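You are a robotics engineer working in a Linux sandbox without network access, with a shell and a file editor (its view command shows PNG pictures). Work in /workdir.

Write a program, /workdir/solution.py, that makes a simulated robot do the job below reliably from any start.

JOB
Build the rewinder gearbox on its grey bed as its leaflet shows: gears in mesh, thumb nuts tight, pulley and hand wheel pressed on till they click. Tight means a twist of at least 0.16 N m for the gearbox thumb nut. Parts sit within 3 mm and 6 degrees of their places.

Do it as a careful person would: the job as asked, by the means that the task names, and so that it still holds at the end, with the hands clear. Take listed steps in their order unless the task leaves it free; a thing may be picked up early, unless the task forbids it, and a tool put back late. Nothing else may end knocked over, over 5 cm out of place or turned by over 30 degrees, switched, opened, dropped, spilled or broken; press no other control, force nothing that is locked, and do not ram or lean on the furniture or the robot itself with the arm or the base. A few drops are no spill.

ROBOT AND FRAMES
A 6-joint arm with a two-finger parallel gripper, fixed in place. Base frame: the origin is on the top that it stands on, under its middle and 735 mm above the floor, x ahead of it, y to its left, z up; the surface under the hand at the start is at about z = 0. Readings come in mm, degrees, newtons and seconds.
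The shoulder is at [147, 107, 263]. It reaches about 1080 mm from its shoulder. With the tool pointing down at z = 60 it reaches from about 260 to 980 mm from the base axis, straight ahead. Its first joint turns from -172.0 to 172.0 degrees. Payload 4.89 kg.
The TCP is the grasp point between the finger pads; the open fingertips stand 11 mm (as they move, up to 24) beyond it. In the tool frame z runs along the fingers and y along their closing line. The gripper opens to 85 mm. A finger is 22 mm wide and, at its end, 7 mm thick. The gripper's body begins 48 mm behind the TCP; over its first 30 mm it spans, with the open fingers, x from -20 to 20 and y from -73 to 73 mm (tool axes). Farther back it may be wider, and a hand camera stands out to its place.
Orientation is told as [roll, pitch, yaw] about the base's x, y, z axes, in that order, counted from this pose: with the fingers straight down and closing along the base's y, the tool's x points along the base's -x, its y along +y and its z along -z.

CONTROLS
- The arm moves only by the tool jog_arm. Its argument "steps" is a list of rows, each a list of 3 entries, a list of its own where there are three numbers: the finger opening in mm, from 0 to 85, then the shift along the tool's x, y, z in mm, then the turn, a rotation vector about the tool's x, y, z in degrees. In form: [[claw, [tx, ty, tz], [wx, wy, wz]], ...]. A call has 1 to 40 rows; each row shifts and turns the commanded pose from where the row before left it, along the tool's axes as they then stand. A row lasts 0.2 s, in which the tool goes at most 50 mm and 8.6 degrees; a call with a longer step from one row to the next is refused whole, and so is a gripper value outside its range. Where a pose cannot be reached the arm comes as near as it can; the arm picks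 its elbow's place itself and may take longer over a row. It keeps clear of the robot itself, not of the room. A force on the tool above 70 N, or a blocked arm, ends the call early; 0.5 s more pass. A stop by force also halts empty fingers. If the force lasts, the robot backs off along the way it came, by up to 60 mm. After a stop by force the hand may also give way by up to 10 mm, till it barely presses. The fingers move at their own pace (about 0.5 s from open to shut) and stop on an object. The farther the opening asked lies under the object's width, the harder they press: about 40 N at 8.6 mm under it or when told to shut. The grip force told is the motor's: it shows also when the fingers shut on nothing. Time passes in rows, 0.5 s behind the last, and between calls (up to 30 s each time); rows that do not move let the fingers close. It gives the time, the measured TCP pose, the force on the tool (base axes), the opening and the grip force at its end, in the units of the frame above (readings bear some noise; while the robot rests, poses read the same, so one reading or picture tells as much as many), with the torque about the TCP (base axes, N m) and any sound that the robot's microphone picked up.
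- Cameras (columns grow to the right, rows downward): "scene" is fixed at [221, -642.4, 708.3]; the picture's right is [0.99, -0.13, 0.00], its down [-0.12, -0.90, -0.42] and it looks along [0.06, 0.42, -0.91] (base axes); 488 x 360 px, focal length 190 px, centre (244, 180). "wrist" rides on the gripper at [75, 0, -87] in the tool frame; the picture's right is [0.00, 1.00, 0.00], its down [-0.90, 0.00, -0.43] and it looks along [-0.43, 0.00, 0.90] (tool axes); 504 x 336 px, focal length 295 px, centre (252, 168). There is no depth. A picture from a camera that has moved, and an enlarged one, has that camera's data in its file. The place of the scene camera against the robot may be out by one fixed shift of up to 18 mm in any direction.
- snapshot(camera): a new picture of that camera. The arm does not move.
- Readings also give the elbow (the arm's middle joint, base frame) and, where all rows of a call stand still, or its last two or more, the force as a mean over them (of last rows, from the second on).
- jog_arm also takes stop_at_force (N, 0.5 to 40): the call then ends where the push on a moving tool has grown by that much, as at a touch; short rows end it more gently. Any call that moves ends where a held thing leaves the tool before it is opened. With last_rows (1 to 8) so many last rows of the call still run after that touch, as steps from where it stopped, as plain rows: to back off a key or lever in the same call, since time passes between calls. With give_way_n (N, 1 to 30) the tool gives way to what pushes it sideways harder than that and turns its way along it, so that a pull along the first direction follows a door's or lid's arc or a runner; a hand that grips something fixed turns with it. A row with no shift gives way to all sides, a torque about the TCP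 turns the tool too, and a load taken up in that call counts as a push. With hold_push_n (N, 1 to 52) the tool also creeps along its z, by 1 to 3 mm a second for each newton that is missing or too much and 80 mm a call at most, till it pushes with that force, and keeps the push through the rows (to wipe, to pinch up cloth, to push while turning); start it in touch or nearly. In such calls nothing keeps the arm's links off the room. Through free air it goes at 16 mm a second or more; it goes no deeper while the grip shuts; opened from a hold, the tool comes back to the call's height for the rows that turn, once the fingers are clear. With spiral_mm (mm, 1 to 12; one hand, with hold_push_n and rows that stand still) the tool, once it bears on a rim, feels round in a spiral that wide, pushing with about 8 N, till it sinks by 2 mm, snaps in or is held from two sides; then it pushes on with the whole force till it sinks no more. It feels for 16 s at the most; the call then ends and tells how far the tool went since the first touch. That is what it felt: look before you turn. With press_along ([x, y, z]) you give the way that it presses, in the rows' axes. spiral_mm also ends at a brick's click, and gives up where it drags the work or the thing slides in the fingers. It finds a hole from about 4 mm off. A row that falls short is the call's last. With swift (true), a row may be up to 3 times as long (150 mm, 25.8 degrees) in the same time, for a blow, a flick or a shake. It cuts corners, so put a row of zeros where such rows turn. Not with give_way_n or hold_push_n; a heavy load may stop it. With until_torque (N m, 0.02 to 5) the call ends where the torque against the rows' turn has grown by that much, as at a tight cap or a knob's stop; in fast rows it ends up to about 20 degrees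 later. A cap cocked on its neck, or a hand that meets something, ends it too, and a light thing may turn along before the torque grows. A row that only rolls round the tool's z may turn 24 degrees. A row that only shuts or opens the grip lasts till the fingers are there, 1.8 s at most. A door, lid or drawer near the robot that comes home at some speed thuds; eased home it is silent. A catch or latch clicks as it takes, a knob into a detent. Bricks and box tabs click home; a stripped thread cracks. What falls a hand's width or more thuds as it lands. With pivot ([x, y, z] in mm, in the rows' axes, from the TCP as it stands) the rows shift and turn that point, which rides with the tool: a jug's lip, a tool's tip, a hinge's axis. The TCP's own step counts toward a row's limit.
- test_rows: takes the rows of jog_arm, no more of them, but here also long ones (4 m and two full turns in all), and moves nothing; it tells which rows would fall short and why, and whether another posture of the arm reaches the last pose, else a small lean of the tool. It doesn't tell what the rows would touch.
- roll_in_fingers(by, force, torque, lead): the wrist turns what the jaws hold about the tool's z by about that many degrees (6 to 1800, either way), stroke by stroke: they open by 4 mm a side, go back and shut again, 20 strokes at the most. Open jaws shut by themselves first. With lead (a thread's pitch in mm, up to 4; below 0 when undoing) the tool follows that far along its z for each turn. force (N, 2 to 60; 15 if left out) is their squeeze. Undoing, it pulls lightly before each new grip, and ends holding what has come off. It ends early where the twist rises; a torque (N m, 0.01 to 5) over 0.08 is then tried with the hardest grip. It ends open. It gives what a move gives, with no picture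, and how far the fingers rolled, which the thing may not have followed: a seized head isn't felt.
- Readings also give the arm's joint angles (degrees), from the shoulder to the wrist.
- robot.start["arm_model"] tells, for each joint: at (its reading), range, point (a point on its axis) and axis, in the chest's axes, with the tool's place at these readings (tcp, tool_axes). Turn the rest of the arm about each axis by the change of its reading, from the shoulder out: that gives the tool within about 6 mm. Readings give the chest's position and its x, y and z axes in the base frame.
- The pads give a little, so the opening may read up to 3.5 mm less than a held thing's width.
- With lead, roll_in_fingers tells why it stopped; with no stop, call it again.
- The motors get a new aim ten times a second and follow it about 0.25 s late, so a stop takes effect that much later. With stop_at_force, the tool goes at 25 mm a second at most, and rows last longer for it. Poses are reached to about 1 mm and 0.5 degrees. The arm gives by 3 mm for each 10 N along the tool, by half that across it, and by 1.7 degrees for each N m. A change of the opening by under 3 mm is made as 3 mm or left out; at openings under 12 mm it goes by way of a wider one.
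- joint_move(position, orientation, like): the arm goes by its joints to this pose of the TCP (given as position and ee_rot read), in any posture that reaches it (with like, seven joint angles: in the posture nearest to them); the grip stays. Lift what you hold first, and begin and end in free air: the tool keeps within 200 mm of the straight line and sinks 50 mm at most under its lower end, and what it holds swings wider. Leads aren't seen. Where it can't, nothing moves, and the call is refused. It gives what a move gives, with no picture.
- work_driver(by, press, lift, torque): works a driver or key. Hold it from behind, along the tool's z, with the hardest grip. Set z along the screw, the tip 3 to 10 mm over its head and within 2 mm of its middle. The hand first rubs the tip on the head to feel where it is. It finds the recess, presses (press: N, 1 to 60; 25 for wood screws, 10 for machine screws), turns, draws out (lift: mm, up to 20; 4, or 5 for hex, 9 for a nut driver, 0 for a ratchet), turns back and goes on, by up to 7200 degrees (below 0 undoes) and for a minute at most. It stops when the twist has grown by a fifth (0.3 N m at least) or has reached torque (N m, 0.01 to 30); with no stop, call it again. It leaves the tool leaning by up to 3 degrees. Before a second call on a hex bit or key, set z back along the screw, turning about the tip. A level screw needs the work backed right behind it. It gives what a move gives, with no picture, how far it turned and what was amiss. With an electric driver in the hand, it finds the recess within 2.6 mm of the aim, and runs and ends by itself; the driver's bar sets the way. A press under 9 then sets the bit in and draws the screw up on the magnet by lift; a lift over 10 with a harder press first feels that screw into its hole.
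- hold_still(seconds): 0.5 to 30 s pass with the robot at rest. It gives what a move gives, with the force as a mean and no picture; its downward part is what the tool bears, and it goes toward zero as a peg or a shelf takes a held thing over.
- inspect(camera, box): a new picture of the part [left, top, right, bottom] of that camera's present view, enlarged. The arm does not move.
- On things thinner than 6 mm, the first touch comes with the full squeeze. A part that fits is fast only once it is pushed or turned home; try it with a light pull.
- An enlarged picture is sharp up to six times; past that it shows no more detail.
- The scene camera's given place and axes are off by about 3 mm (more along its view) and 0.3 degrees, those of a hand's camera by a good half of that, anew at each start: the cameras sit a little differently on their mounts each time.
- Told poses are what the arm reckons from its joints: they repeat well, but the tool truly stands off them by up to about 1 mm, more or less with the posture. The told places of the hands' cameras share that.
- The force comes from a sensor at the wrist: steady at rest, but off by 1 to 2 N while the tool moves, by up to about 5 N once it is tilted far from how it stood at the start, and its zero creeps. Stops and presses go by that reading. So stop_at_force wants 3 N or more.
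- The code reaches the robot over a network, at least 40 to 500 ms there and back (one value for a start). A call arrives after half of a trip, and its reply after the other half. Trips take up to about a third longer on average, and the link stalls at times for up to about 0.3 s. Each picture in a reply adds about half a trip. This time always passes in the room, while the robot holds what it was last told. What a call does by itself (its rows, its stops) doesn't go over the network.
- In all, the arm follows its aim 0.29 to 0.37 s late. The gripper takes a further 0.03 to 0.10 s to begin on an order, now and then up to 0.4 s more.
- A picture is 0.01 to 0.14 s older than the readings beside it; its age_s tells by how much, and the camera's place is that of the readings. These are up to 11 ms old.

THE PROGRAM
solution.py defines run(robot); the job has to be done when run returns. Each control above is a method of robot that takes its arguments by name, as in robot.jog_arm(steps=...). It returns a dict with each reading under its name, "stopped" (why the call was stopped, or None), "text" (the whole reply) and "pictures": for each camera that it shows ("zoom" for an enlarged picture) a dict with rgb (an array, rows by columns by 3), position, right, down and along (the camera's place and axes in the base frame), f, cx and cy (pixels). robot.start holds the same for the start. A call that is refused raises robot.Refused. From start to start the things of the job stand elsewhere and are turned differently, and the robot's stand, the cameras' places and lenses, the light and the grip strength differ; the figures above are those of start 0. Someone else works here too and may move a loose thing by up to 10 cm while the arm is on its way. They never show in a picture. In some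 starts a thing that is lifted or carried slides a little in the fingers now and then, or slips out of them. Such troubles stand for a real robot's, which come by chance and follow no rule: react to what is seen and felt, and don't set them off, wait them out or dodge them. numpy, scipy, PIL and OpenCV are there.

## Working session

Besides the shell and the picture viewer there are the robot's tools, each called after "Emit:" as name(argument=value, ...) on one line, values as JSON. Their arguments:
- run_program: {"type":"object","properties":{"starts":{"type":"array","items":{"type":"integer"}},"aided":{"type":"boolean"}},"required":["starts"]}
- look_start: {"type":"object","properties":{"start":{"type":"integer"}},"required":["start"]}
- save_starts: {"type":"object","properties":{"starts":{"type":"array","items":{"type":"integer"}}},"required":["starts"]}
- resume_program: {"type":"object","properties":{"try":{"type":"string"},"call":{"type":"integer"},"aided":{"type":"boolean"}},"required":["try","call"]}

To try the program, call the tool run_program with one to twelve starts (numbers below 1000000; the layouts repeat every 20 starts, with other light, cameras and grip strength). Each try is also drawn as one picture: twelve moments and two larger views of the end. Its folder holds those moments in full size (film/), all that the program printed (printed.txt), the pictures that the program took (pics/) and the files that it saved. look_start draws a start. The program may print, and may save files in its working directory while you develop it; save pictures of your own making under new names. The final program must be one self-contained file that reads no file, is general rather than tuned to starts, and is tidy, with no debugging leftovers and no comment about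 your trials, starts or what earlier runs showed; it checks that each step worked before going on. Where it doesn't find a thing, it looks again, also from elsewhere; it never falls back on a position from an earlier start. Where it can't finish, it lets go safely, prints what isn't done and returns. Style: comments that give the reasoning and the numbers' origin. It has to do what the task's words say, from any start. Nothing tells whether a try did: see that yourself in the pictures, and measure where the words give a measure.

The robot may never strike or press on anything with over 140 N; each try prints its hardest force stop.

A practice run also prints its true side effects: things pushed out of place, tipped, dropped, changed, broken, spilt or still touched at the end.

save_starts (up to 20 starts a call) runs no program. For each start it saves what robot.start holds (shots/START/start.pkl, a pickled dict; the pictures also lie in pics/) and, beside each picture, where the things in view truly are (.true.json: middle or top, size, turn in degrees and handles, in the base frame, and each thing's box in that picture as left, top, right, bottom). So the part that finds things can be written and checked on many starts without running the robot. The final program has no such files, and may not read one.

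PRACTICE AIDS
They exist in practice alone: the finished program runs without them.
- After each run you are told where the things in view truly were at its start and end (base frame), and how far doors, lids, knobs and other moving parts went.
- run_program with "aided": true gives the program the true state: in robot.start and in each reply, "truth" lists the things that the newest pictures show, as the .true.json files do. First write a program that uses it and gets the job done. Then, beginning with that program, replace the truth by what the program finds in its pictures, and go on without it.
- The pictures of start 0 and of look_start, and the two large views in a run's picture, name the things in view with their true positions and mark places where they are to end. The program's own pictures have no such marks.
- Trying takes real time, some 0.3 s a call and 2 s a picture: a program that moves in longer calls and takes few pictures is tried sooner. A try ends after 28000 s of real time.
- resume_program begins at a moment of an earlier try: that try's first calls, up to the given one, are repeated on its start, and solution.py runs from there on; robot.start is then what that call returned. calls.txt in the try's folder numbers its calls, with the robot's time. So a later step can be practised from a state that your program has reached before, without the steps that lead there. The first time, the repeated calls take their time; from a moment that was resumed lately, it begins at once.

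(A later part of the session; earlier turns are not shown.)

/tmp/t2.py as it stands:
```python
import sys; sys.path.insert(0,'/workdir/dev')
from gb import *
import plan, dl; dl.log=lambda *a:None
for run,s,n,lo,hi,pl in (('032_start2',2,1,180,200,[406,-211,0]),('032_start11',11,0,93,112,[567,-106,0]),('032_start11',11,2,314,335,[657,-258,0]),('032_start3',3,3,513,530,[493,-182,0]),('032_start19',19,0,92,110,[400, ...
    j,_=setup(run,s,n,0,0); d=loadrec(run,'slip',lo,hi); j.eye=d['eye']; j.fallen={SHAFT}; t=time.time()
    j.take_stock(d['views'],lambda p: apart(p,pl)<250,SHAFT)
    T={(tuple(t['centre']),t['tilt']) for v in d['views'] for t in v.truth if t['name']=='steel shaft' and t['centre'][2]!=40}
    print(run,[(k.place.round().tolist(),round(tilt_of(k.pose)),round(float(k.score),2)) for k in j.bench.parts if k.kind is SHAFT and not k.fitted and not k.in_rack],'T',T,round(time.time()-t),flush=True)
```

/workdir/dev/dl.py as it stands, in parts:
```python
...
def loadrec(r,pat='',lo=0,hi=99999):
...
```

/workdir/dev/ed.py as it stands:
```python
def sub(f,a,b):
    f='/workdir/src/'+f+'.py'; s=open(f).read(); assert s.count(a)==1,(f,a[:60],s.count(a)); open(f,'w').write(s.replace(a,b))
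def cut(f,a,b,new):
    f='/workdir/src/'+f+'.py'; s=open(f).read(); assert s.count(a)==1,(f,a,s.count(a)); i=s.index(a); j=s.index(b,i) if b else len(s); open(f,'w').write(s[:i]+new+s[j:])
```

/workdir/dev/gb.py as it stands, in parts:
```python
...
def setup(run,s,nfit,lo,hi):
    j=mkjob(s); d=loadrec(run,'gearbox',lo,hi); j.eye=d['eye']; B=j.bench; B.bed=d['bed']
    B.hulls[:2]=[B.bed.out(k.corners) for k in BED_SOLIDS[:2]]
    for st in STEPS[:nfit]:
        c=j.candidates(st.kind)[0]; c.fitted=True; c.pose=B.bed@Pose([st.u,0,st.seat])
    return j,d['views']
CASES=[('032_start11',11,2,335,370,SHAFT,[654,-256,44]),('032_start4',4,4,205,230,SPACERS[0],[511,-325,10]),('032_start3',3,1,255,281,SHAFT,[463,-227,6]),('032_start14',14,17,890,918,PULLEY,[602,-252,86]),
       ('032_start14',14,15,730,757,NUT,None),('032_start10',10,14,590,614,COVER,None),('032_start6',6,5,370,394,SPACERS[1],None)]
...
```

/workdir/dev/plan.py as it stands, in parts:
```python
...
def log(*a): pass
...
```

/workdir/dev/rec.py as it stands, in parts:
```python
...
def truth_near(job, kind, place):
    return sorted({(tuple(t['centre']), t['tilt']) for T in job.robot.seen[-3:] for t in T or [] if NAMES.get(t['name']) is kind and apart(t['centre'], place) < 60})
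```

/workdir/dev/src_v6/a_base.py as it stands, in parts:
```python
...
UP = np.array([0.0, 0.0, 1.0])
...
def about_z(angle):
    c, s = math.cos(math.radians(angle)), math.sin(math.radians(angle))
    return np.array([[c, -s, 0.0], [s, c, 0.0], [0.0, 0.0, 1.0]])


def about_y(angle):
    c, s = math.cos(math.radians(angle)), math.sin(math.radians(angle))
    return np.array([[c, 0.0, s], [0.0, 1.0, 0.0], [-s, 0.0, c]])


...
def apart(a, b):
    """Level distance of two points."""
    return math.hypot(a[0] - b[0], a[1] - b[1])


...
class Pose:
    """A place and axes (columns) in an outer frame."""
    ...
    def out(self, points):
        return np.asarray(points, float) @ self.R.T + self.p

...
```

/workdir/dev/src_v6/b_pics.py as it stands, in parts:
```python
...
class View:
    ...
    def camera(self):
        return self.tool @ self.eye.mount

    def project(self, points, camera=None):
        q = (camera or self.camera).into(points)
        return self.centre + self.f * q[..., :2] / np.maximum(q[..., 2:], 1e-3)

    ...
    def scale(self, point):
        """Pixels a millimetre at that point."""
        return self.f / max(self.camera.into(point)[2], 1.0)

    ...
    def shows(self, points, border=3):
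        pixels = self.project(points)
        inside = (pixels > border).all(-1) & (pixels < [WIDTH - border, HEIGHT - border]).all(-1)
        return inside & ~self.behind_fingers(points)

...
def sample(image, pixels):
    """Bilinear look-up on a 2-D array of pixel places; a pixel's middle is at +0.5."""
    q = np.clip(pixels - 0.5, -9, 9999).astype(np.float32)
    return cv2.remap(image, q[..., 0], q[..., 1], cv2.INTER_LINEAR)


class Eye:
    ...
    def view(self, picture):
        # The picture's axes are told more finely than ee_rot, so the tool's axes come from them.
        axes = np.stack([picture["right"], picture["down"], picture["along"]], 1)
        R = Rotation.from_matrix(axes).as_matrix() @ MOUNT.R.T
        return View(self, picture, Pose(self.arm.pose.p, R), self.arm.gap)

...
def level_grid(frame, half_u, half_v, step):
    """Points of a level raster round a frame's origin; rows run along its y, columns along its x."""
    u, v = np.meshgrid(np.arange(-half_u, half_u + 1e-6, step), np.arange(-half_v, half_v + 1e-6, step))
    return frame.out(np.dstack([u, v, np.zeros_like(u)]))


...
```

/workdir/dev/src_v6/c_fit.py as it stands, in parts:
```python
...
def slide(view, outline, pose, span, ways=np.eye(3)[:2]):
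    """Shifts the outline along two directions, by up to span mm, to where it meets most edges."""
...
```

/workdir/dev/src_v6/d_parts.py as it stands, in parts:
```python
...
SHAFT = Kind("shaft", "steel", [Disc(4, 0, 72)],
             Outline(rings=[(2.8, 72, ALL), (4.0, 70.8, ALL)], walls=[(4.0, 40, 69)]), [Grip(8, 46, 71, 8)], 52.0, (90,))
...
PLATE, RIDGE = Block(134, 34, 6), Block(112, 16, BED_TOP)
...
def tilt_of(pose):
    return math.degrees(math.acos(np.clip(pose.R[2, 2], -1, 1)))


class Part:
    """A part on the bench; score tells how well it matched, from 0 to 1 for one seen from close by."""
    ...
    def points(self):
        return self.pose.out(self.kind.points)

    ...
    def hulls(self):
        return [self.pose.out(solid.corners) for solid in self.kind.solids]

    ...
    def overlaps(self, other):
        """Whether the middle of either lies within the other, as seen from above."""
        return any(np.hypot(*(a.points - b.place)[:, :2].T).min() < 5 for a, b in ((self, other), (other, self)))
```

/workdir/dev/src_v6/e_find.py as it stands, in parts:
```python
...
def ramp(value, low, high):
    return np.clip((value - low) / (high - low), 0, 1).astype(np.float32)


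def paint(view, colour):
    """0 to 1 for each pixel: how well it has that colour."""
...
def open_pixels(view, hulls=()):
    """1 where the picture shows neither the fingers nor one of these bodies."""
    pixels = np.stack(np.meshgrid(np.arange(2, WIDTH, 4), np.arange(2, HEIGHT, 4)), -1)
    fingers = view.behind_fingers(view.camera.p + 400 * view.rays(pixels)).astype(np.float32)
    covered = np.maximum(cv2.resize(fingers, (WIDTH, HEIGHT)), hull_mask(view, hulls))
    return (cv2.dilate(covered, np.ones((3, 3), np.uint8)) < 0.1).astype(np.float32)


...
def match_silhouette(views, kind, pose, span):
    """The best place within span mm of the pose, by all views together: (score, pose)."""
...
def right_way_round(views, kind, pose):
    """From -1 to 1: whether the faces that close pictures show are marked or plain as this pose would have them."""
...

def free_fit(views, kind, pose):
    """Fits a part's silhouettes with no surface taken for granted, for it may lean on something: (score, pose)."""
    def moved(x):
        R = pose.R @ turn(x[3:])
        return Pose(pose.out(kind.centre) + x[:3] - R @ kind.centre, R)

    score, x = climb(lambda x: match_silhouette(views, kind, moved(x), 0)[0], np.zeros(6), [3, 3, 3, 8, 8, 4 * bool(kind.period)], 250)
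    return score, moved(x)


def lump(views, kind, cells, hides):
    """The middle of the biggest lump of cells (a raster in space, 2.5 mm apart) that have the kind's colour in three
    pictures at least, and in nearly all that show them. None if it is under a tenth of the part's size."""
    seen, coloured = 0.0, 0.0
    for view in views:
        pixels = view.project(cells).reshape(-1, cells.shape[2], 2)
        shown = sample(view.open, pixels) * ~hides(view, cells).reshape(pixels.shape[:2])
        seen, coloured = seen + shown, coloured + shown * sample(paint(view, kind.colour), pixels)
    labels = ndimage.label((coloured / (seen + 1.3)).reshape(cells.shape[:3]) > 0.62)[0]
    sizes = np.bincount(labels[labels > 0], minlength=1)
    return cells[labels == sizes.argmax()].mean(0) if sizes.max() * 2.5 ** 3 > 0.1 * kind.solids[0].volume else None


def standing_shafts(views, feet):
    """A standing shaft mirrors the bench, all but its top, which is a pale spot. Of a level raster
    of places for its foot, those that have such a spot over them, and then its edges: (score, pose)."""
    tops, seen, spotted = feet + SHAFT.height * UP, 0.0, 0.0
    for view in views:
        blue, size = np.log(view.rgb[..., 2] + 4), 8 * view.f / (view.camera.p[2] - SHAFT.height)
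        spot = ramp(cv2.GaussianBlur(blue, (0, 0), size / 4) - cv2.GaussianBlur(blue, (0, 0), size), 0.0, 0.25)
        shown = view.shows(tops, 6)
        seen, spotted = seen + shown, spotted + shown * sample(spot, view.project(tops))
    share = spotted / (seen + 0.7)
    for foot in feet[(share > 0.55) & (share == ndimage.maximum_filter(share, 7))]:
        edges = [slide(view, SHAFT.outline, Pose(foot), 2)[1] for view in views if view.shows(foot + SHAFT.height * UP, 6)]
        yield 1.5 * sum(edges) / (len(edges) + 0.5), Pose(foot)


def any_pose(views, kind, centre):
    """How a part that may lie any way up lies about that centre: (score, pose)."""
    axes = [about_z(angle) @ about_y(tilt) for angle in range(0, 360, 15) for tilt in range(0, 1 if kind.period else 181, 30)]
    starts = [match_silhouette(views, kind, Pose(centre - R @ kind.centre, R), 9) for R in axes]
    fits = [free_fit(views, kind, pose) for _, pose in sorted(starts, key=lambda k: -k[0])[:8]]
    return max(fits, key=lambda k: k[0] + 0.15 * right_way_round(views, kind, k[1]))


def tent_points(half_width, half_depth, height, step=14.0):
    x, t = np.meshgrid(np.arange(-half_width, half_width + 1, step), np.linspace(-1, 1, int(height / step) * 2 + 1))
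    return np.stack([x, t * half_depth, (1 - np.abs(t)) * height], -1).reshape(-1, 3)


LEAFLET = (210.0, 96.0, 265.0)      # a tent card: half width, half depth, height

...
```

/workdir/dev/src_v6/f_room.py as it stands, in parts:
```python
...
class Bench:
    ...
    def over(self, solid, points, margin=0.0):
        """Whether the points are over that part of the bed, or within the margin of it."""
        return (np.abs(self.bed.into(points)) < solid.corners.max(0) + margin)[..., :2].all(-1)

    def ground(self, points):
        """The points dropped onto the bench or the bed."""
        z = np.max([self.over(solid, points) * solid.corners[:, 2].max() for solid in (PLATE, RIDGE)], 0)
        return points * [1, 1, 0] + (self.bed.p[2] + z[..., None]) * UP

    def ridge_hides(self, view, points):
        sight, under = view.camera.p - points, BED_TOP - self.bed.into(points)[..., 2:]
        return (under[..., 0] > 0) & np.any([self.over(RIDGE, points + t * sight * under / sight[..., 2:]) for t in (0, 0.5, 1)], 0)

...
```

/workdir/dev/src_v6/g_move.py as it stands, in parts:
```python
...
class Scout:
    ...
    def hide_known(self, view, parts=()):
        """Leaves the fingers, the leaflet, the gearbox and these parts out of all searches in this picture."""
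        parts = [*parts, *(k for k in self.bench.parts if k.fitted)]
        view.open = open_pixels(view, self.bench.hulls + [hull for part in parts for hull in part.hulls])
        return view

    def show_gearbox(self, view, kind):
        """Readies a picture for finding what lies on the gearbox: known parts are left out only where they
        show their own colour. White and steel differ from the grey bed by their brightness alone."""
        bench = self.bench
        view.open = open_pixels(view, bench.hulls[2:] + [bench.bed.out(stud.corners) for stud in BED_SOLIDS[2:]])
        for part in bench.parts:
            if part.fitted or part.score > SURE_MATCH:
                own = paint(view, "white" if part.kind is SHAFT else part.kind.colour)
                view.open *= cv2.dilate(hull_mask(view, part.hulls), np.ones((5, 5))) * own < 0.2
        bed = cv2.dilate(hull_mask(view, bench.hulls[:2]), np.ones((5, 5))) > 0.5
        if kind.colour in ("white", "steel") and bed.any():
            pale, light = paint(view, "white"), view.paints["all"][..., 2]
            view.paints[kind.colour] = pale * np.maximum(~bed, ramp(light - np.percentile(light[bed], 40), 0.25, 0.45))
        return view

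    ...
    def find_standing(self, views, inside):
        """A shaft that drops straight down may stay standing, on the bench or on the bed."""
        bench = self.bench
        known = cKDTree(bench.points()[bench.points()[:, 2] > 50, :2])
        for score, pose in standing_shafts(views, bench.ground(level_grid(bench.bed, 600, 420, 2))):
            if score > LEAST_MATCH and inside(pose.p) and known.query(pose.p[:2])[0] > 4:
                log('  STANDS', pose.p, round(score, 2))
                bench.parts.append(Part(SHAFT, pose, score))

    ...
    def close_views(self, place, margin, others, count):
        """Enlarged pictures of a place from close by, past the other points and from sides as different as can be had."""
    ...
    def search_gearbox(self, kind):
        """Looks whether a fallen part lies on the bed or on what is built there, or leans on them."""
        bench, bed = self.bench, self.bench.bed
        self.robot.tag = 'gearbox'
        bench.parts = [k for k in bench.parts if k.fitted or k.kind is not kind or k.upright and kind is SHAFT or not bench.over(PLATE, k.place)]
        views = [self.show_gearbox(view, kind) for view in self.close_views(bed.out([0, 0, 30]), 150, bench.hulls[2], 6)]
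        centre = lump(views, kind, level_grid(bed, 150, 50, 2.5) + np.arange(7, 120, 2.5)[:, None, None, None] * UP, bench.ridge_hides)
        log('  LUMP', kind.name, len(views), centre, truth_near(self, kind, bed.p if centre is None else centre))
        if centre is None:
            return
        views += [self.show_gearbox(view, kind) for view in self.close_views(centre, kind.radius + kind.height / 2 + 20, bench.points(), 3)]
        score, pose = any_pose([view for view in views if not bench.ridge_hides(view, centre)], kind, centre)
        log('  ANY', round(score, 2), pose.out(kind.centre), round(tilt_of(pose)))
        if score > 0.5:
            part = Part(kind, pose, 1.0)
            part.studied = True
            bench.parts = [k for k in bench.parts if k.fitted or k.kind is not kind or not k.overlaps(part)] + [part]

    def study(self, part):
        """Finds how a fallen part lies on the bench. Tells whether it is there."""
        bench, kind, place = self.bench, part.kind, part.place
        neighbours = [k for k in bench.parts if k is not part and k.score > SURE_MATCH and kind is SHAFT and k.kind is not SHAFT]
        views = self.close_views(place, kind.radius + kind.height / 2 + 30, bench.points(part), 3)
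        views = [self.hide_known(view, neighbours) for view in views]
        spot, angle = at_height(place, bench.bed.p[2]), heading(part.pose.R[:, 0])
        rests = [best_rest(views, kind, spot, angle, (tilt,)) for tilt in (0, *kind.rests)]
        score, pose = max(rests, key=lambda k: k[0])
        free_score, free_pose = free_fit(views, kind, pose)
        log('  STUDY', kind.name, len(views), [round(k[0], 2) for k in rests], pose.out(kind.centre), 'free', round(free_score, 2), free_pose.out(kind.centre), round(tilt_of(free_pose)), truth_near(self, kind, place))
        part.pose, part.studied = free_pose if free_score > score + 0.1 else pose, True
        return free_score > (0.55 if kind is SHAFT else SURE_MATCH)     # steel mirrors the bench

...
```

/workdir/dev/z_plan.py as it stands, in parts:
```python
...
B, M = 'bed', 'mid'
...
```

View /workdir/view/a.png

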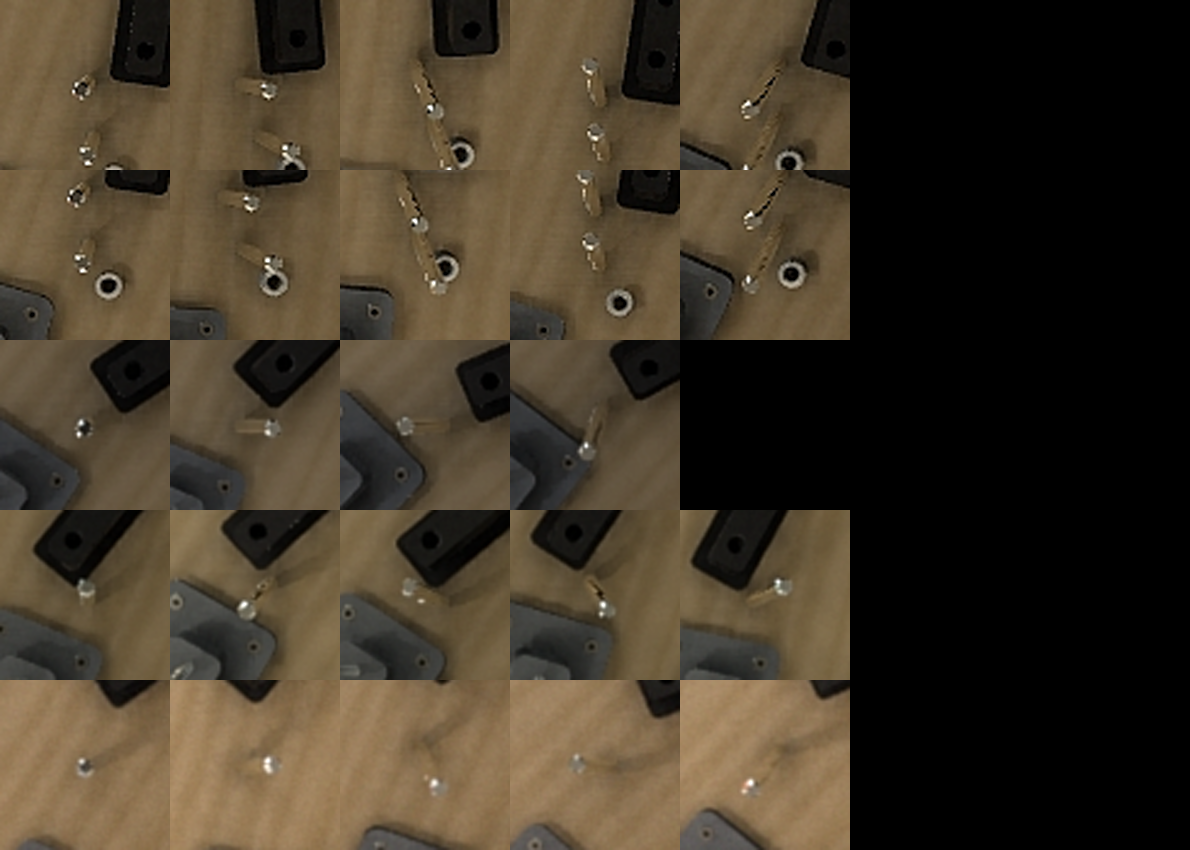

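```bash
cd /workdir && cat > /tmp/t5.py <<'E'
import sys; sys.path.insert(0,'/workdir/dev')
from gb import *
import plan, dl; dl.log=lambda *a:None
def spots(view):
    size = 8 * view.f / (view.camera.p[2] - SHAFT.height)
    sigma=size/2.5
    blue = cv2.GaussianBlur(np.log(view.rgb[..., 2] + 4), (0, 0), sigma)
    xx, xy, yy = (cv2.Sobel(blue, cv2.CV_32F, 2 - i, i) * sigma**2/4 for i in range(3))
    return -(xx + yy) / 2 - np.hypot((xx - yy) / 2, xy)
for run,s,n,lo,hi,pl in (('032_start2',2,1,180,200,[406,-211,0]),('032_start11',11,0,93,112,[567,-106,0]),('032_start3',3,3,513,530,[493,-182,0]),('032_start19',19,0,92,110,[400,181,0])):
    j,_=setup(run,s,n,0,0); d=loadrec(run,'slip',lo,hi); j.eye=d['eye']; B=j.bench
    V=[j.hide_known(v) for v in d['views']]
    feet=B.ground(level_grid(B.bed,600,420,2)); tops=feet+72*UP
    vals=np.array([np.where(v.shows(tops,6),sample(spots(v),v.project(tops)),np.nan) for v in V])
    seen=np.isfinite(vals).sum(0); share=np.nansum(ramp(np.nan_to_num(vals),0.0,0.06),0)/(seen+0.7)
    share=cv2.GaussianBlur(share.astype(np.float32),(0,0),0.6)
    idx=np.argwhere((share>0.4)&(share==ndimage.maximum_filter(share,7)))
    T={(tuple(t['centre']),t['tilt']) for v in d['views'] for t in v.truth if t['name']=='steel shaft' and t['centre'][2]!=40}
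    print(run,T)
    for a,b in sorted(idx,key=lambda k:-share[k[0],k[1]])[:14]:
        foot=feet[a,b]
        if apart(foot,pl)>300: continue
        edges=[slide(v,SHAFT.outline,Pose(foot),2)[1] for v in V if v.shows(foot+72*UP,6)]
        print('  ',foot.round(),round(float(share[a,b]),2),vals[:,a,b],np.round(edges,2))
E
python /tmp/t5.py
```

```text
032_start2 {((435.0, -224.0, 36.0), 0), ((485.0, -336.0, 42.0), 0), ((406.0, -211.0, 36.0), 0)}
   [ 322. -114.   -0.] 0.79 [0.26 0.14 0.21  nan 0.34] [0.44 0.41 0.67 0.51]
   [ 585. -185.   -0.] 0.69 [0.13  nan  nan 0.16  nan] [0.44 0.42]
   [ 618. -198.   -0.] 0.65 [0.1   nan  nan 0.09  nan] [0.25 0.23]
   [ 605. -177.   -0.] 0.65 [0.15  nan  nan 0.07  nan] [0.31 0.31]
   [ 432. -224.   -0.] 0.64 [0.05 0.15 0.1  0.   0.12] [0.35 0.35 0.41 0.47 0.36]
   [ 573. -169.   -0.] 0.62 [0.06  nan  nan 0.07  nan] [0.25 0.28]
   [ 564. -124.   -0.] 0.6 [ nan 0.11  nan 0.05  nan] [0.27 0.26]
   [ 406. -211.   -0.] 0.58 [-0.13  0.11  0.1   0.09  0.06] [0.38 0.52 0.43 0.44 0.38]
   [ 640. -263.   -0.] 0.58 [ nan  nan  nan 0.13  nan] [0.31]
   [ 629. -249.   -0.] 0.58 [ nan  nan  nan 0.16  nan] [0.3]
   [ 701. -191.   -0.] 0.57 [ nan  nan  nan 0.15  nan] [0.37]
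   [ 633. -145.   -0.] 0.56 [0.23  nan  nan  nan  nan] [0.15]
032_start11 {((567.0, -106.0, 36.0), 0)}
   [531. -45.  -0.] 0.84 [0.54 0.36 0.53 0.27] [0.69 0.69 0.66 0.62]
   [518. -13.  -0.] 0.84 [0.54 0.36 0.51 0.38] [0.54 0.75 0.68 0.54]
   [504.  19.  -0.] 0.82 [0.21 0.29 0.53 0.34] [0.42 0.57 0.67 0.74]
   [721. -27.  -0.] 0.71 [0.17  nan 0.12  nan] [0.39 0.45]
   [740. -20.  -0.] 0.68 [0.11  nan 0.13  nan] [0.33 0.3 ]
   [753. -41.  -0.] 0.64 [0.08  nan 0.08  nan] [0.28 0.23]
   [ 567. -107.   -0.] 0.59 [-0.04  0.17  0.13  0.18] [0.42 0.58 0.42 0.53]
   [736. -41.  -0.] 0.56 [0.09  nan 0.11  nan] [0.43 0.5 ]
   [712.  68.  -0.] 0.53 [ nan  nan 0.09  nan] [0.29]
   [693.  89.  -0.] 0.51 [ nan  nan 0.06  nan] [0.34]
   [722.  55.  -0.] 0.5 [ nan  nan 0.07  nan] [0.25]
   [ 590. -161.   22.] 0.49 [0.09 0.03 0.01 0.09] [0.39 0.7  0.57 0.43]
032_start3 {((555.0, -266.0, 42.0), 180), ((493.0, -182.0, 36.0), 0), ((581.0, -291.0, 42.0), 0), ((606.0, -317.0, 42.0), 0)}
   [ 492. -181.   -1.] 0.8 [0.19 0.14 0.11 0.16 0.15] [0.56 0.45 0.44 0.48 0.37]
   [618. -92.  -1.] 0.73 [0.19 0.09 0.07  nan 0.1 ] [0.37 0.46 0.54 0.33]
   [633. -79.  -1.] 0.71 [0.11 0.07 0.07  nan 0.11] [0.29 0.3  0.31 0.3 ]
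   [ 691. -142.   -1.] 0.63 [0.09  nan 0.14  nan  nan] [0.23 0.4 ]
   [ 680. -128.   -1.] 0.61 [0.07  nan 0.04  nan 0.09] [0.21 0.26 0.23]
   [ 680. -162.   -1.] 0.59 [0.06  nan 0.08  nan  nan] [0.32 0.31]
   [ 660. -370.   21.] 0.59 [0.08  nan  nan  nan 0.12] [0.31 0.36]
   [ 649. -100.   -1.] 0.58 [0.01 0.08 0.06  nan 0.06] [0.21 0.27 0.19 0.21]
   [669.  35.  -1.] 0.51 [0.13  nan  nan  nan  nan] [0.42]
   [680. -57.  -1.] 0.5 [ nan  nan 0.13  nan  nan] [0.24]
   [ 742. -127.   -1.] 0.48 [0.08  nan 0.04  nan  nan] [0.28 0.28]
032_start19 {((400.0, 181.0, 36.0), 0)}
   [309. 188.  -1.] 0.87 [0.56 0.46 0.37 0.29 0.41] [0.54 0.72 0.5  0.48 0.63]
   [279. 202.  -1.] 0.87 [0.55 0.43 0.34 0.29 0.52] [0.63 0.78 0.5  0.59 0.66]
   [247. 216.  -1.] 0.83 [0.23 0.27 0.26 0.18 0.44] [0.47 0.57 0.55 0.57 0.55]
   [497. 379.  -1.] 0.7 [0.17  nan  nan 0.09  nan] [0.38 0.44]
   [505. 399.  -1.] 0.62 [0.09  nan  nan 0.12  nan] [0.35 0.3 ]
   [517. 381.  -1.] 0.55 [0.1   nan  nan 0.12  nan] [0.42 0.52]
   [399. 180.  -1.] 0.54 [-0.03  0.1   0.13  0.03  0.12] [0.26 0.46 0.43 0.14 0.35]
   [424. 438.  -1.] 0.52 [ nan  nan  nan 0.07  nan] [0.29]
   [501. 419.  -1.] 0.51 [0.08  nan  nan  nan  nan] [0.27]
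   [440. 438.  -1.] 0.5 [ nan  nan  nan 0.07  nan] [0.24]
   [403. 404.  -1.] 0.5 [ nan  nan  nan 0.07  nan] [0.28]
   [441. 404.  -1.] 0.49 [ nan  nan  nan 0.07  nan] [0.25]
```

```bash
cd /workdir && cat > /tmp/e1.py <<'E'
import sys; sys.path.insert(0,'/workdir/dev')
from ed import *
cut('e_find','def standing_shafts(','def any_pose(','''def pale_spots(view, size):
    """0 to 1 for each pixel: whether a pale round spot of that size in pixels lies there, curved as much every way."""
    best = 0.0
    for blur in (size / 2.5, size / 1.7):
        blue = cv2.GaussianBlur(np.log(view.rgb[..., 2] + 4), (0, 0), blur)
        xx, xy, yy = (cv2.Sobel(blue, cv2.CV_32F, 2 - i, i) * blur ** 2 / 4 for i in range(3))
        best = np.maximum(best, -(xx + yy) / 2 - np.hypot((xx - yy) / 2, xy))
    return ramp(best, 0.0, 0.06)


def standing_shafts(views, feet):
    """A standing shaft mirrors the bench, all but its top, which is a pale spot. Of a level raster
    of places for its foot, those that have such a spot over them, and then its edges: (score, pose)."""
    tops, seen, spotted = feet + SHAFT.height * UP, 0.0, 0.0
    for view in views:
        pixels, size = view.project(tops), 8 * view.f / (view.camera.p[2] - SHAFT.height)
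        shown = sample(view.open, pixels)
        seen, spotted = seen + shown, spotted + shown * sample(pale_spots(view, size), pixels)
    share = cv2.GaussianBlur(spotted / (seen + 1), (0, 0), 0.6)
    for foot in feet[(share > 0.52) & (share == ndimage.maximum_filter(share, 7))]:
        edges = [slide(view, SHAFT.outline, Pose(foot), 2)[1] for view in views if view.shows(foot + SHAFT.height * UP, 6)]
        yield 1.6 * sum(edges) / (len(edges) + 0.5), Pose(foot)


''')
sub('g_move','''        known = cKDTree(bench.points()[bench.points()[:, 2] > 50, :2])
''','''        known = cKDTree(bench.points()[bench.points()[:, 2] > 50, :2])
        for view in views:
            view.open = open_pixels(view, bench.hulls[2:])
''')
E
python /tmp/e1.py && timeout 550 python /tmp/t2.py
```

```text
032_start2 [([406.0, -211.0, 36.0], 0, 0.63), ([432.0, -224.0, 36.0], 0, 0.57)] T {((435.0, -224.0, 36.0), 0), ((485.0, -336.0, 42.0), 0), ((406.0, -211.0, 36.0), 0)} 2
032_start11 [([566.0, -109.0, 36.0], 0, 0.7)] T {((567.0, -106.0, 36.0), 0)} 1Traceback (most recent call last):
  File "/tmp/t2.py", line 6, in <module>
    j.take_stock(d['views'],lambda p: apart(p,pl)<250,SHAFT)
    ~~~~~~~~~~~~^^^^^^^^^^^^^^^^^^^^^^^^^^^^^^^^^^^^^^^^^^^^
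  File "src", line 1412, in take_stock
  File "src", line 1420, in find_standing
  File "src", line 980, in standing_shafts
IndexError: boolean index did not match indexed array along axis 0; size of axis is 421 but size of corresponding boolean axis is 4
```

```bash
cd /workdir && cat > /tmp/e1.py <<'E'
import sys; sys.path.insert(0,'/workdir/dev')
from ed import *
sub('e_find','''    tops, seen, spotted = feet + SHAFT.height * UP, 0.0, 0.0
''','''    tops, (seen, spotted) = feet + SHAFT.height * UP, np.zeros((2, *feet.shape[:2]))
''')
sub('e_find','''    seen, coloured = 0.0, 0.0
    for view in views:
        pixels = view.project(cells)''','''    seen, coloured = np.zeros((2, cells.shape[0] * cells.shape[1], cells.shape[2]))
    for view in views:
        pixels = view.project(cells)''')
E
python /tmp/e1.py && timeout 550 python /tmp/t2.py
```

```text
032_start2 [([406.0, -211.0, 36.0], 0, 0.63), ([432.0, -224.0, 36.0], 0, 0.57)] T {((435.0, -224.0, 36.0), 0), ((485.0, -336.0, 42.0), 0), ((406.0, -211.0, 36.0), 0)} 2
032_start11 [([566.0, -109.0, 36.0], 0, 0.7)] T {((567.0, -106.0, 36.0), 0)} 1
032_start11 [] T set() 0
032_start3 [([601.0, -311.0, 57.0], 0, 0.45), ([492.0, -181.0, 35.0], 0, 0.67)] T {((555.0, -266.0, 42.0), 180), ((493.0, -182.0, 36.0), 0), ((581.0, -291.0, 42.0), 0), ((606.0, -317.0, 42.0), 0)} 2
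032_start19 [([401.0, 180.0, 35.0], 0, 0.48)] T {((400.0, 181.0, 36.0), 0)} 3
032_start19 [] T set() 0
032_start3 [] T set() 0
```

```bash
cd /workdir && sed -i 's/known.query(pose.p\[:2\])\[0\] > 4:/known.query(pose.p[:2])[0] > 12:/' src/g_move.py && cat > /tmp/t6.py <<'E'
import sys; sys.path.insert(0,'/workdir/dev')
from gb import *
def lump2(views, kind, cells, hides):
    seen, coloured = np.zeros((2, cells.shape[0] * cells.shape[1], cells.shape[2]))
    for view in views:
        pixels = view.project(cells).reshape(-1, cells.shape[2], 2)
        shown = sample(view.open, pixels) * ~hides(view, cells).reshape(pixels.shape[:2])
        seen, coloured = seen + shown, coloured + shown * sample(paint(view, kind.colour), pixels)
    sh=(coloured / (seen + 1.3)).reshape(cells.shape[:3]); out=[]
    for th in (0.45,0.5,0.55,0.62):
        labels = ndimage.label(sh > th)[0]
        sizes = np.bincount(labels[labels > 0], minlength=1)
        o=np.argsort(-sizes)[:3]
        print('   ',th,[(cells[labels==k].mean(0).round().tolist(),round(float(sizes[k]*2.5**3/kind.solids[0].volume),2)) for k in o if sizes[k]])
for run,s,n,lo,hi,kind,p in CASES:
    j,V=setup(run,s,n,lo,hi); B=j.bench; V=[j.show_gearbox(v,kind) for v in V[:6]]
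    print(run,kind.name,p)
    lump2(V,kind,level_grid(B.bed,150,50,2.5)+np.arange(7,120,2.5)[:,None,None,None]*UP,B.ridge_hides)
E
timeout 550 python /tmp/t6.py; python dev/gb.py
```

```text
032_start11 shaft [654, -256, 44]
    0.45 [([758.0, -341.0, 119.0], 0.2), ([760.0, -338.0, 96.0], 0.16), ([654.0, -257.0, 77.0], 0.09)]
    0.5 [([757.0, -341.0, 118.0], 0.12), ([654.0, -257.0, 77.0], 0.06), ([756.0, -334.0, 99.0], 0.02)]
    0.55 [([655.0, -257.0, 77.0], 0.04), ([760.0, -336.0, 92.0], 0.01), ([751.0, -331.0, 119.0], 0.01)]
    0.62 [([654.0, -258.0, 77.0], 0.04), ([637.0, -243.0, 7.0], 0.01), ([620.0, -228.0, 7.0], 0.0)]
032_start4 short spacer [511, -325, 10]
    0.45 [([441.0, -252.0, 106.0], 1.55), ([509.0, -325.0, 12.0], 0.59), ([662.0, -407.0, 10.0], 0.42)]
    0.5 [([441.0, -254.0, 103.0], 0.63), ([509.0, -326.0, 12.0], 0.43), ([440.0, -250.0, 111.0], 0.35)]
    0.55 [([446.0, -254.0, 104.0], 0.31), ([440.0, -251.0, 111.0], 0.21), ([458.0, -249.0, 118.0], 0.11)]
    0.62 [([514.0, -330.0, 14.0], 0.03), ([459.0, -249.0, 116.0], 0.03), ([505.0, -325.0, 12.0], 0.02)]
032_start3 shaft [463, -227, 6]
    0.45 [([468.0, -232.0, 12.0], 0.69), ([490.0, -208.0, 117.0], 0.33), ([482.0, -259.0, 117.0], 0.14)]
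    0.5 [([465.0, -235.0, 10.0], 0.46), ([489.0, -207.0, 117.0], 0.26), ([627.0, -271.0, 118.0], 0.05)]
    0.55 [([465.0, -234.0, 9.0], 0.36), ([489.0, -207.0, 117.0], 0.24), ([627.0, -271.0, 118.0], 0.04)]
    0.62 [([464.0, -240.0, 8.0], 0.17), ([467.0, -220.0, 12.0], 0.03), ([626.0, -272.0, 117.0], 0.01)]
032_start14 pulley [602, -252, 86]
    0.45 [([610.0, -249.0, 76.0], 6.28), ([588.0, -223.0, 80.0], 0.01), ([578.0, -238.0, 76.0], 0.01)]
    0.5 [([609.0, -251.0, 77.0], 5.13), ([588.0, -253.0, 66.0], 0.0), ([584.0, -229.0, 79.0], 0.0)]
    0.55 [([609.0, -251.0, 78.0], 4.67), ([600.0, -215.0, 73.0], 0.0), ([611.0, -215.0, 51.0], 0.0)]
    0.62 [([604.0, -251.0, 83.0], 2.53), ([600.0, -230.0, 66.0], 0.0), ([606.0, -217.0, 64.0], 0.0)]
032_start14 thumb nut None
    0.45 [([668.0, -308.0, 92.0], 0.4), ([666.0, -284.0, 67.0], 0.15), ([671.0, -314.0, 48.0], 0.04)]
    0.5 [([668.0, -308.0, 92.0], 0.31), ([665.0, -315.0, 43.0], 0.04), ([671.0, -314.0, 48.0], 0.04)]
    0.55 [([668.0, -308.0, 92.0], 0.24), ([666.0, -316.0, 43.0], 0.02), ([675.0, -318.0, 48.0], 0.02)]
    0.62 [([668.0, -307.0, 93.0], 0.07)]
032_start10 cover None
    0.45 [([722.0, -225.0, 12.0], 0.2), ([739.0, -285.0, 48.0], 0.18), ([640.0, -177.0, 50.0], 0.04)]
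    0.5 [([722.0, -225.0, 12.0], 0.19), ([738.0, -286.0, 48.0], 0.12), ([667.0, -208.0, 53.0], 0.01)]
    0.55 [([722.0, -225.0, 12.0], 0.18), ([738.0, -286.0, 48.0], 0.1), ([668.0, -208.0, 52.0], 0.01)]
    0.62 [([723.0, -226.0, 11.0], 0.14), ([739.0, -284.0, 44.0], 0.04), ([743.0, -292.0, 67.0], 0.0)]
032_start6 medium spacer None
    0.45 [([769.0, -319.0, 115.0], 1.03), ([776.0, -319.0, 81.0], 0.25), ([744.0, -249.0, 117.0], 0.17)]
    0.5 [([776.0, -323.0, 114.0], 0.44), ([775.0, -319.0, 81.0], 0.17), ([744.0, -249.0, 117.0], 0.12)]
    0.55 [([775.0, -323.0, 113.0], 0.29), ([744.0, -249.0, 117.0], 0.1), ([772.0, -318.0, 82.0], 0.07)]
    0.62 [([616.0, -222.0, 7.0], 0.01), ([637.0, -243.0, 7.0], 0.01), ([631.0, -238.0, 7.0], 0.0)]
```

View /workdir/view/a.png

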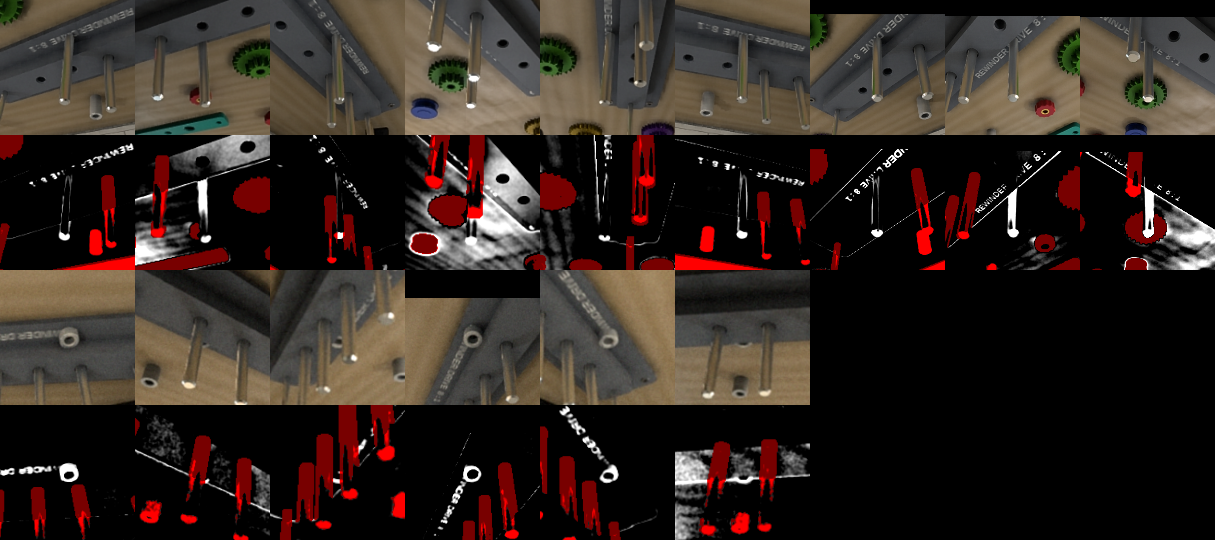

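```bash
cd /workdir && cat > /tmp/e1.py <<'E'
import sys; sys.path.insert(0,'/workdir/dev')
from ed import *
cut('e_find','def lump(','def pale_spots(','''def lumps(views, kind, cells, hides):
    """The middles of the biggest lumps of cells (a raster in space, 2.5 mm apart) that have the kind's colour in
    two pictures at least, and in most that show them. Lumps under a sixth of the part's size don't count."""
    seen, coloured = np.zeros((2, cells.shape[0] * cells.shape[1], cells.shape[2]))
    for view in views:
        pixels = view.project(cells).reshape(-1, cells.shape[2], 2)
        shown = sample(view.open, pixels) * ~hides(view, cells).reshape(pixels.shape[:2])
        seen, coloured = seen + shown, coloured + shown * sample(paint(view, kind.colour), pixels)
    share = (coloured / (seen + 1.3)).reshape(cells.shape[:3])
    labels = ndimage.label(share > 0.5)[0]
    sizes = np.bincount(labels[labels > 0], minlength=1) * 2.5 ** 3
    return [np.average(cells[labels == k], 0, share[labels == k] - 0.5) for k in np.argsort(-sizes)[:3] if sizes[k] > kind.solids[0].volume / 6]


''')
E
python /tmp/e1.py; cat > /tmp/t3.py <<'E'
import sys; sys.path.insert(0,'/workdir/dev')
from gb import *
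for run,s,n,lo,hi,kind,p in CASES:
    j,V=setup(run,s,n,lo,hi); B=j.bench; V=[j.show_gearbox(v,kind) for v in V[:6]]
    print(run,kind.name,p,flush=True)
    for c in lumps(V,kind,level_grid(B.bed,150,50,2.5)+np.arange(7,120,2.5)[:,None,None,None]*UP,B.ridge_hides):
        t=time.time(); sc,pose=any_pose([v for v in V if not B.ridge_hides(v,c)],kind,c); print('   ',c,round(float(sc),2),pose.out(kind.centre),round(tilt_of(pose)),round(time.time()-t),flush=True)
E
timeout 570 python /tmp/t3.py
```

```text
032_start11 shaft [654, -256, 44]
032_start4 short spacer [511, -325, 10]
    [ 442.42 -254.24  103.21] 0.26 [ 435.01 -261.3   105.3 ] 165 6
    [ 509.46 -325.53   11.63] 0.47 [ 509.87 -325.53   11.52] 59 8
    [ 439.73 -251.02  111.03] 0.22 [ 446.32 -265.    112.69] 107 14
032_start3 shaft [463, -227, 6]
    [ 464.49 -236.18    9.03] 0.63 [ 463.6  -228.33    8.59] 92 20
    [ 488.7  -206.99  117.05] 0.44 [ 487.83 -206.52  119.76] 107 159
032_start14 pulley [602, -252, 86]
    [ 606.51 -251.63   80.52] 0.53 [ 601.47 -252.53   85.98] 81 23
032_start14 thumb nut None
    [ 668.21 -307.91   92.17] 0.14 [ 661.41 -315.58   84.68] 142 19
032_start10 cover None
    [ 723.91 -226.59   11.56] 0.55 [ 732.01 -219.95    4.69] 25 82
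032_start6 medium spacer None
    [ 776.05 -322.79  113.42] 0.18 [ 781.92 -329.59  109.96] 46 9
    [ 774.57 -319.11   81.28] 0.21 [ 781.89 -319.55   85.75] 131 10
```

```bash
cd /workdir && cat > /tmp/e1.py <<'E'
import sys; sys.path.insert(0,'/workdir/dev')
from ed import *
sub('e_find','def free_fit(views, kind, pose):','def free_fit(views, kind, pose, swivel=8.0):')
sub('e_find','[3, 3, 3, 8, 8, 4 * bool(kind.period)]','[3, 3, 3, swivel, swivel, 4 * bool(kind.period)]')
cut('e_find','def any_pose(','def tent_points(','''def any_pose(views, kind, centre):
    """How a part that may lie any way up lies about that centre: (score, pose). The tilts at which
    it would rest on a level surface are likelier than those at which it needs a prop."""
    def best_starts(tilts, count):
        axes = [about_z(angle) @ about_y(tilt) for tilt in tilts for angle in range(0, 360, 15 if tilt % 180 or kind.period else 360)]
        starts = [match_silhouette(views, kind, Pose(centre - R @ kind.centre, R), 9) for R in axes]
        return [pose for _, pose in sorted(starts, key=lambda k: -k[0])[:count]]

    fits = [(*free_fit(views, kind, pose), 0.0) for pose in best_starts(range(0, 1 if kind.period else 181, 30), 6)]
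    fits += [(*free_fit(views, kind, pose, 0.0), 0.08) for tilt in (0, *kind.rests) for pose in best_starts([tilt], 1)]
    return max(fits, key=lambda k: k[0] + k[2] + 0.15 * right_way_round(views, kind, k[1]))[:2]


''')
cut('g_move','        centre = lump(views','    def study(','''        cells = level_grid(bed, 150, 50, 2.5) + np.arange(7, 60 if kind is SHAFT else 110, 2.5)[:, None, None, None] * UP
        for centre in lumps(views, kind, cells, bench.ridge_hides):
            log('  LUMP', kind.name, len(views), centre, truth_near(self, kind, centre))
            if bench.over(PLATE, centre, 5) or centre[2] > 25:      # else it lies on the bench
                near = self.close_views(centre, kind.radius + kind.height / 2 + 20, bench.points(), 3)
                near = [self.show_gearbox(view, kind) for view in near]
                score, pose = any_pose([view for view in views + near if not bench.ridge_hides(view, centre)], kind, centre)
                log('  ANY', round(score, 2), pose.out(kind.centre), round(tilt_of(pose)))
                if score > 0.45:
                    part = Part(kind, pose, 1.0)
                    part.studied = True
                    bench.parts = [k for k in bench.parts if k.fitted or k.kind is not kind or not k.overlaps(part)] + [part]
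                    return

''')
E
python /tmp/e1.py; sed -i 's/np.arange(7,120,2.5)/np.arange(7,60 if kind is SHAFT else 110,2.5)/' /tmp/t3.py; timeout 570 python /tmp/t3.py
```

```text
032_start11 shaft [654, -256, 44]
032_start4 short spacer [511, -325, 10]
    [ 442.42 -254.24  103.21] 0.23 [ 431.19 -258.54  105.61] 0 6
    [ 509.46 -325.53   11.63] 0.45 [ 509.97 -325.51   11.05] 90 8
032_start3 shaft [463, -227, 6]
    [ 464.49 -236.18    9.03] 0.59 [ 463.44 -228.03    8.48] 90 18
032_start14 pulley [602, -252, 86]
    [ 606.51 -251.63   80.52] 0.76 [ 602.47 -252.03   86.84] 0 25
032_start14 thumb nut None
    [ 668.21 -307.91   92.17] 0.09 [ 662.1  -315.55   86.7 ] 180 23
032_start10 cover None
    [ 723.91 -226.59   11.56] 0.54 [ 730.78 -217.49    6.83] 0 75
032_start6 medium spacer None
    [ 774.57 -319.11   81.28] 0.19 [ 782.69 -320.08   85.26] 90 10
```

```bash
cd /workdir && cat > /tmp/e1.py <<'E'
import sys; sys.path.insert(0,'/workdir/dev')
from ed import *
sub('g_move','''            view.paints[kind.colour] = pale * np.maximum(~bed, ramp(light - np.percentile(light[bed], 40), 0.25, 0.45))
''','''            pale = pale * np.maximum(~bed, ramp(light - np.percentile(light[bed], 40), 0.25, 0.45))
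            rims = pale > 0.5
            bores = ndimage.binary_fill_holes(rims) & ~ndimage.binary_opening(~rims, iterations=int(6 * view.scale(bench.bed.p)) + 1)
            view.paints[kind.colour] = np.maximum(pale, bores & ~rims)
''')
E
python /tmp/e1.py; sed -i 's/in CASES:/in [CASES[i] for i in (1,2,6)]:/' /tmp/t3.py; timeout 570 python /tmp/t3.py
```

```text
032_start4 short spacer [511, -325, 10]
    [ 440.7  -253.61  104.69] 0.23 [ 429.71 -258.61  105.26] 0 6
    [ 510.44 -325.04   12.4 ] 0.64 [ 510.02 -325.65   10.77] 90 7
    [ 529.26 -347.95    6.93] 0.3 [ 530.49 -347.67    5.16] 90 7
032_start3 shaft [463, -227, 6]
    [ 464.49 -236.18    9.03] 0.59 [ 463.52 -227.87    8.45] 90 18
032_start6 medium spacer None
    [ 774.57 -319.11   81.28] 0.16 [ 784.61 -321.21   85.48] 0 11
```

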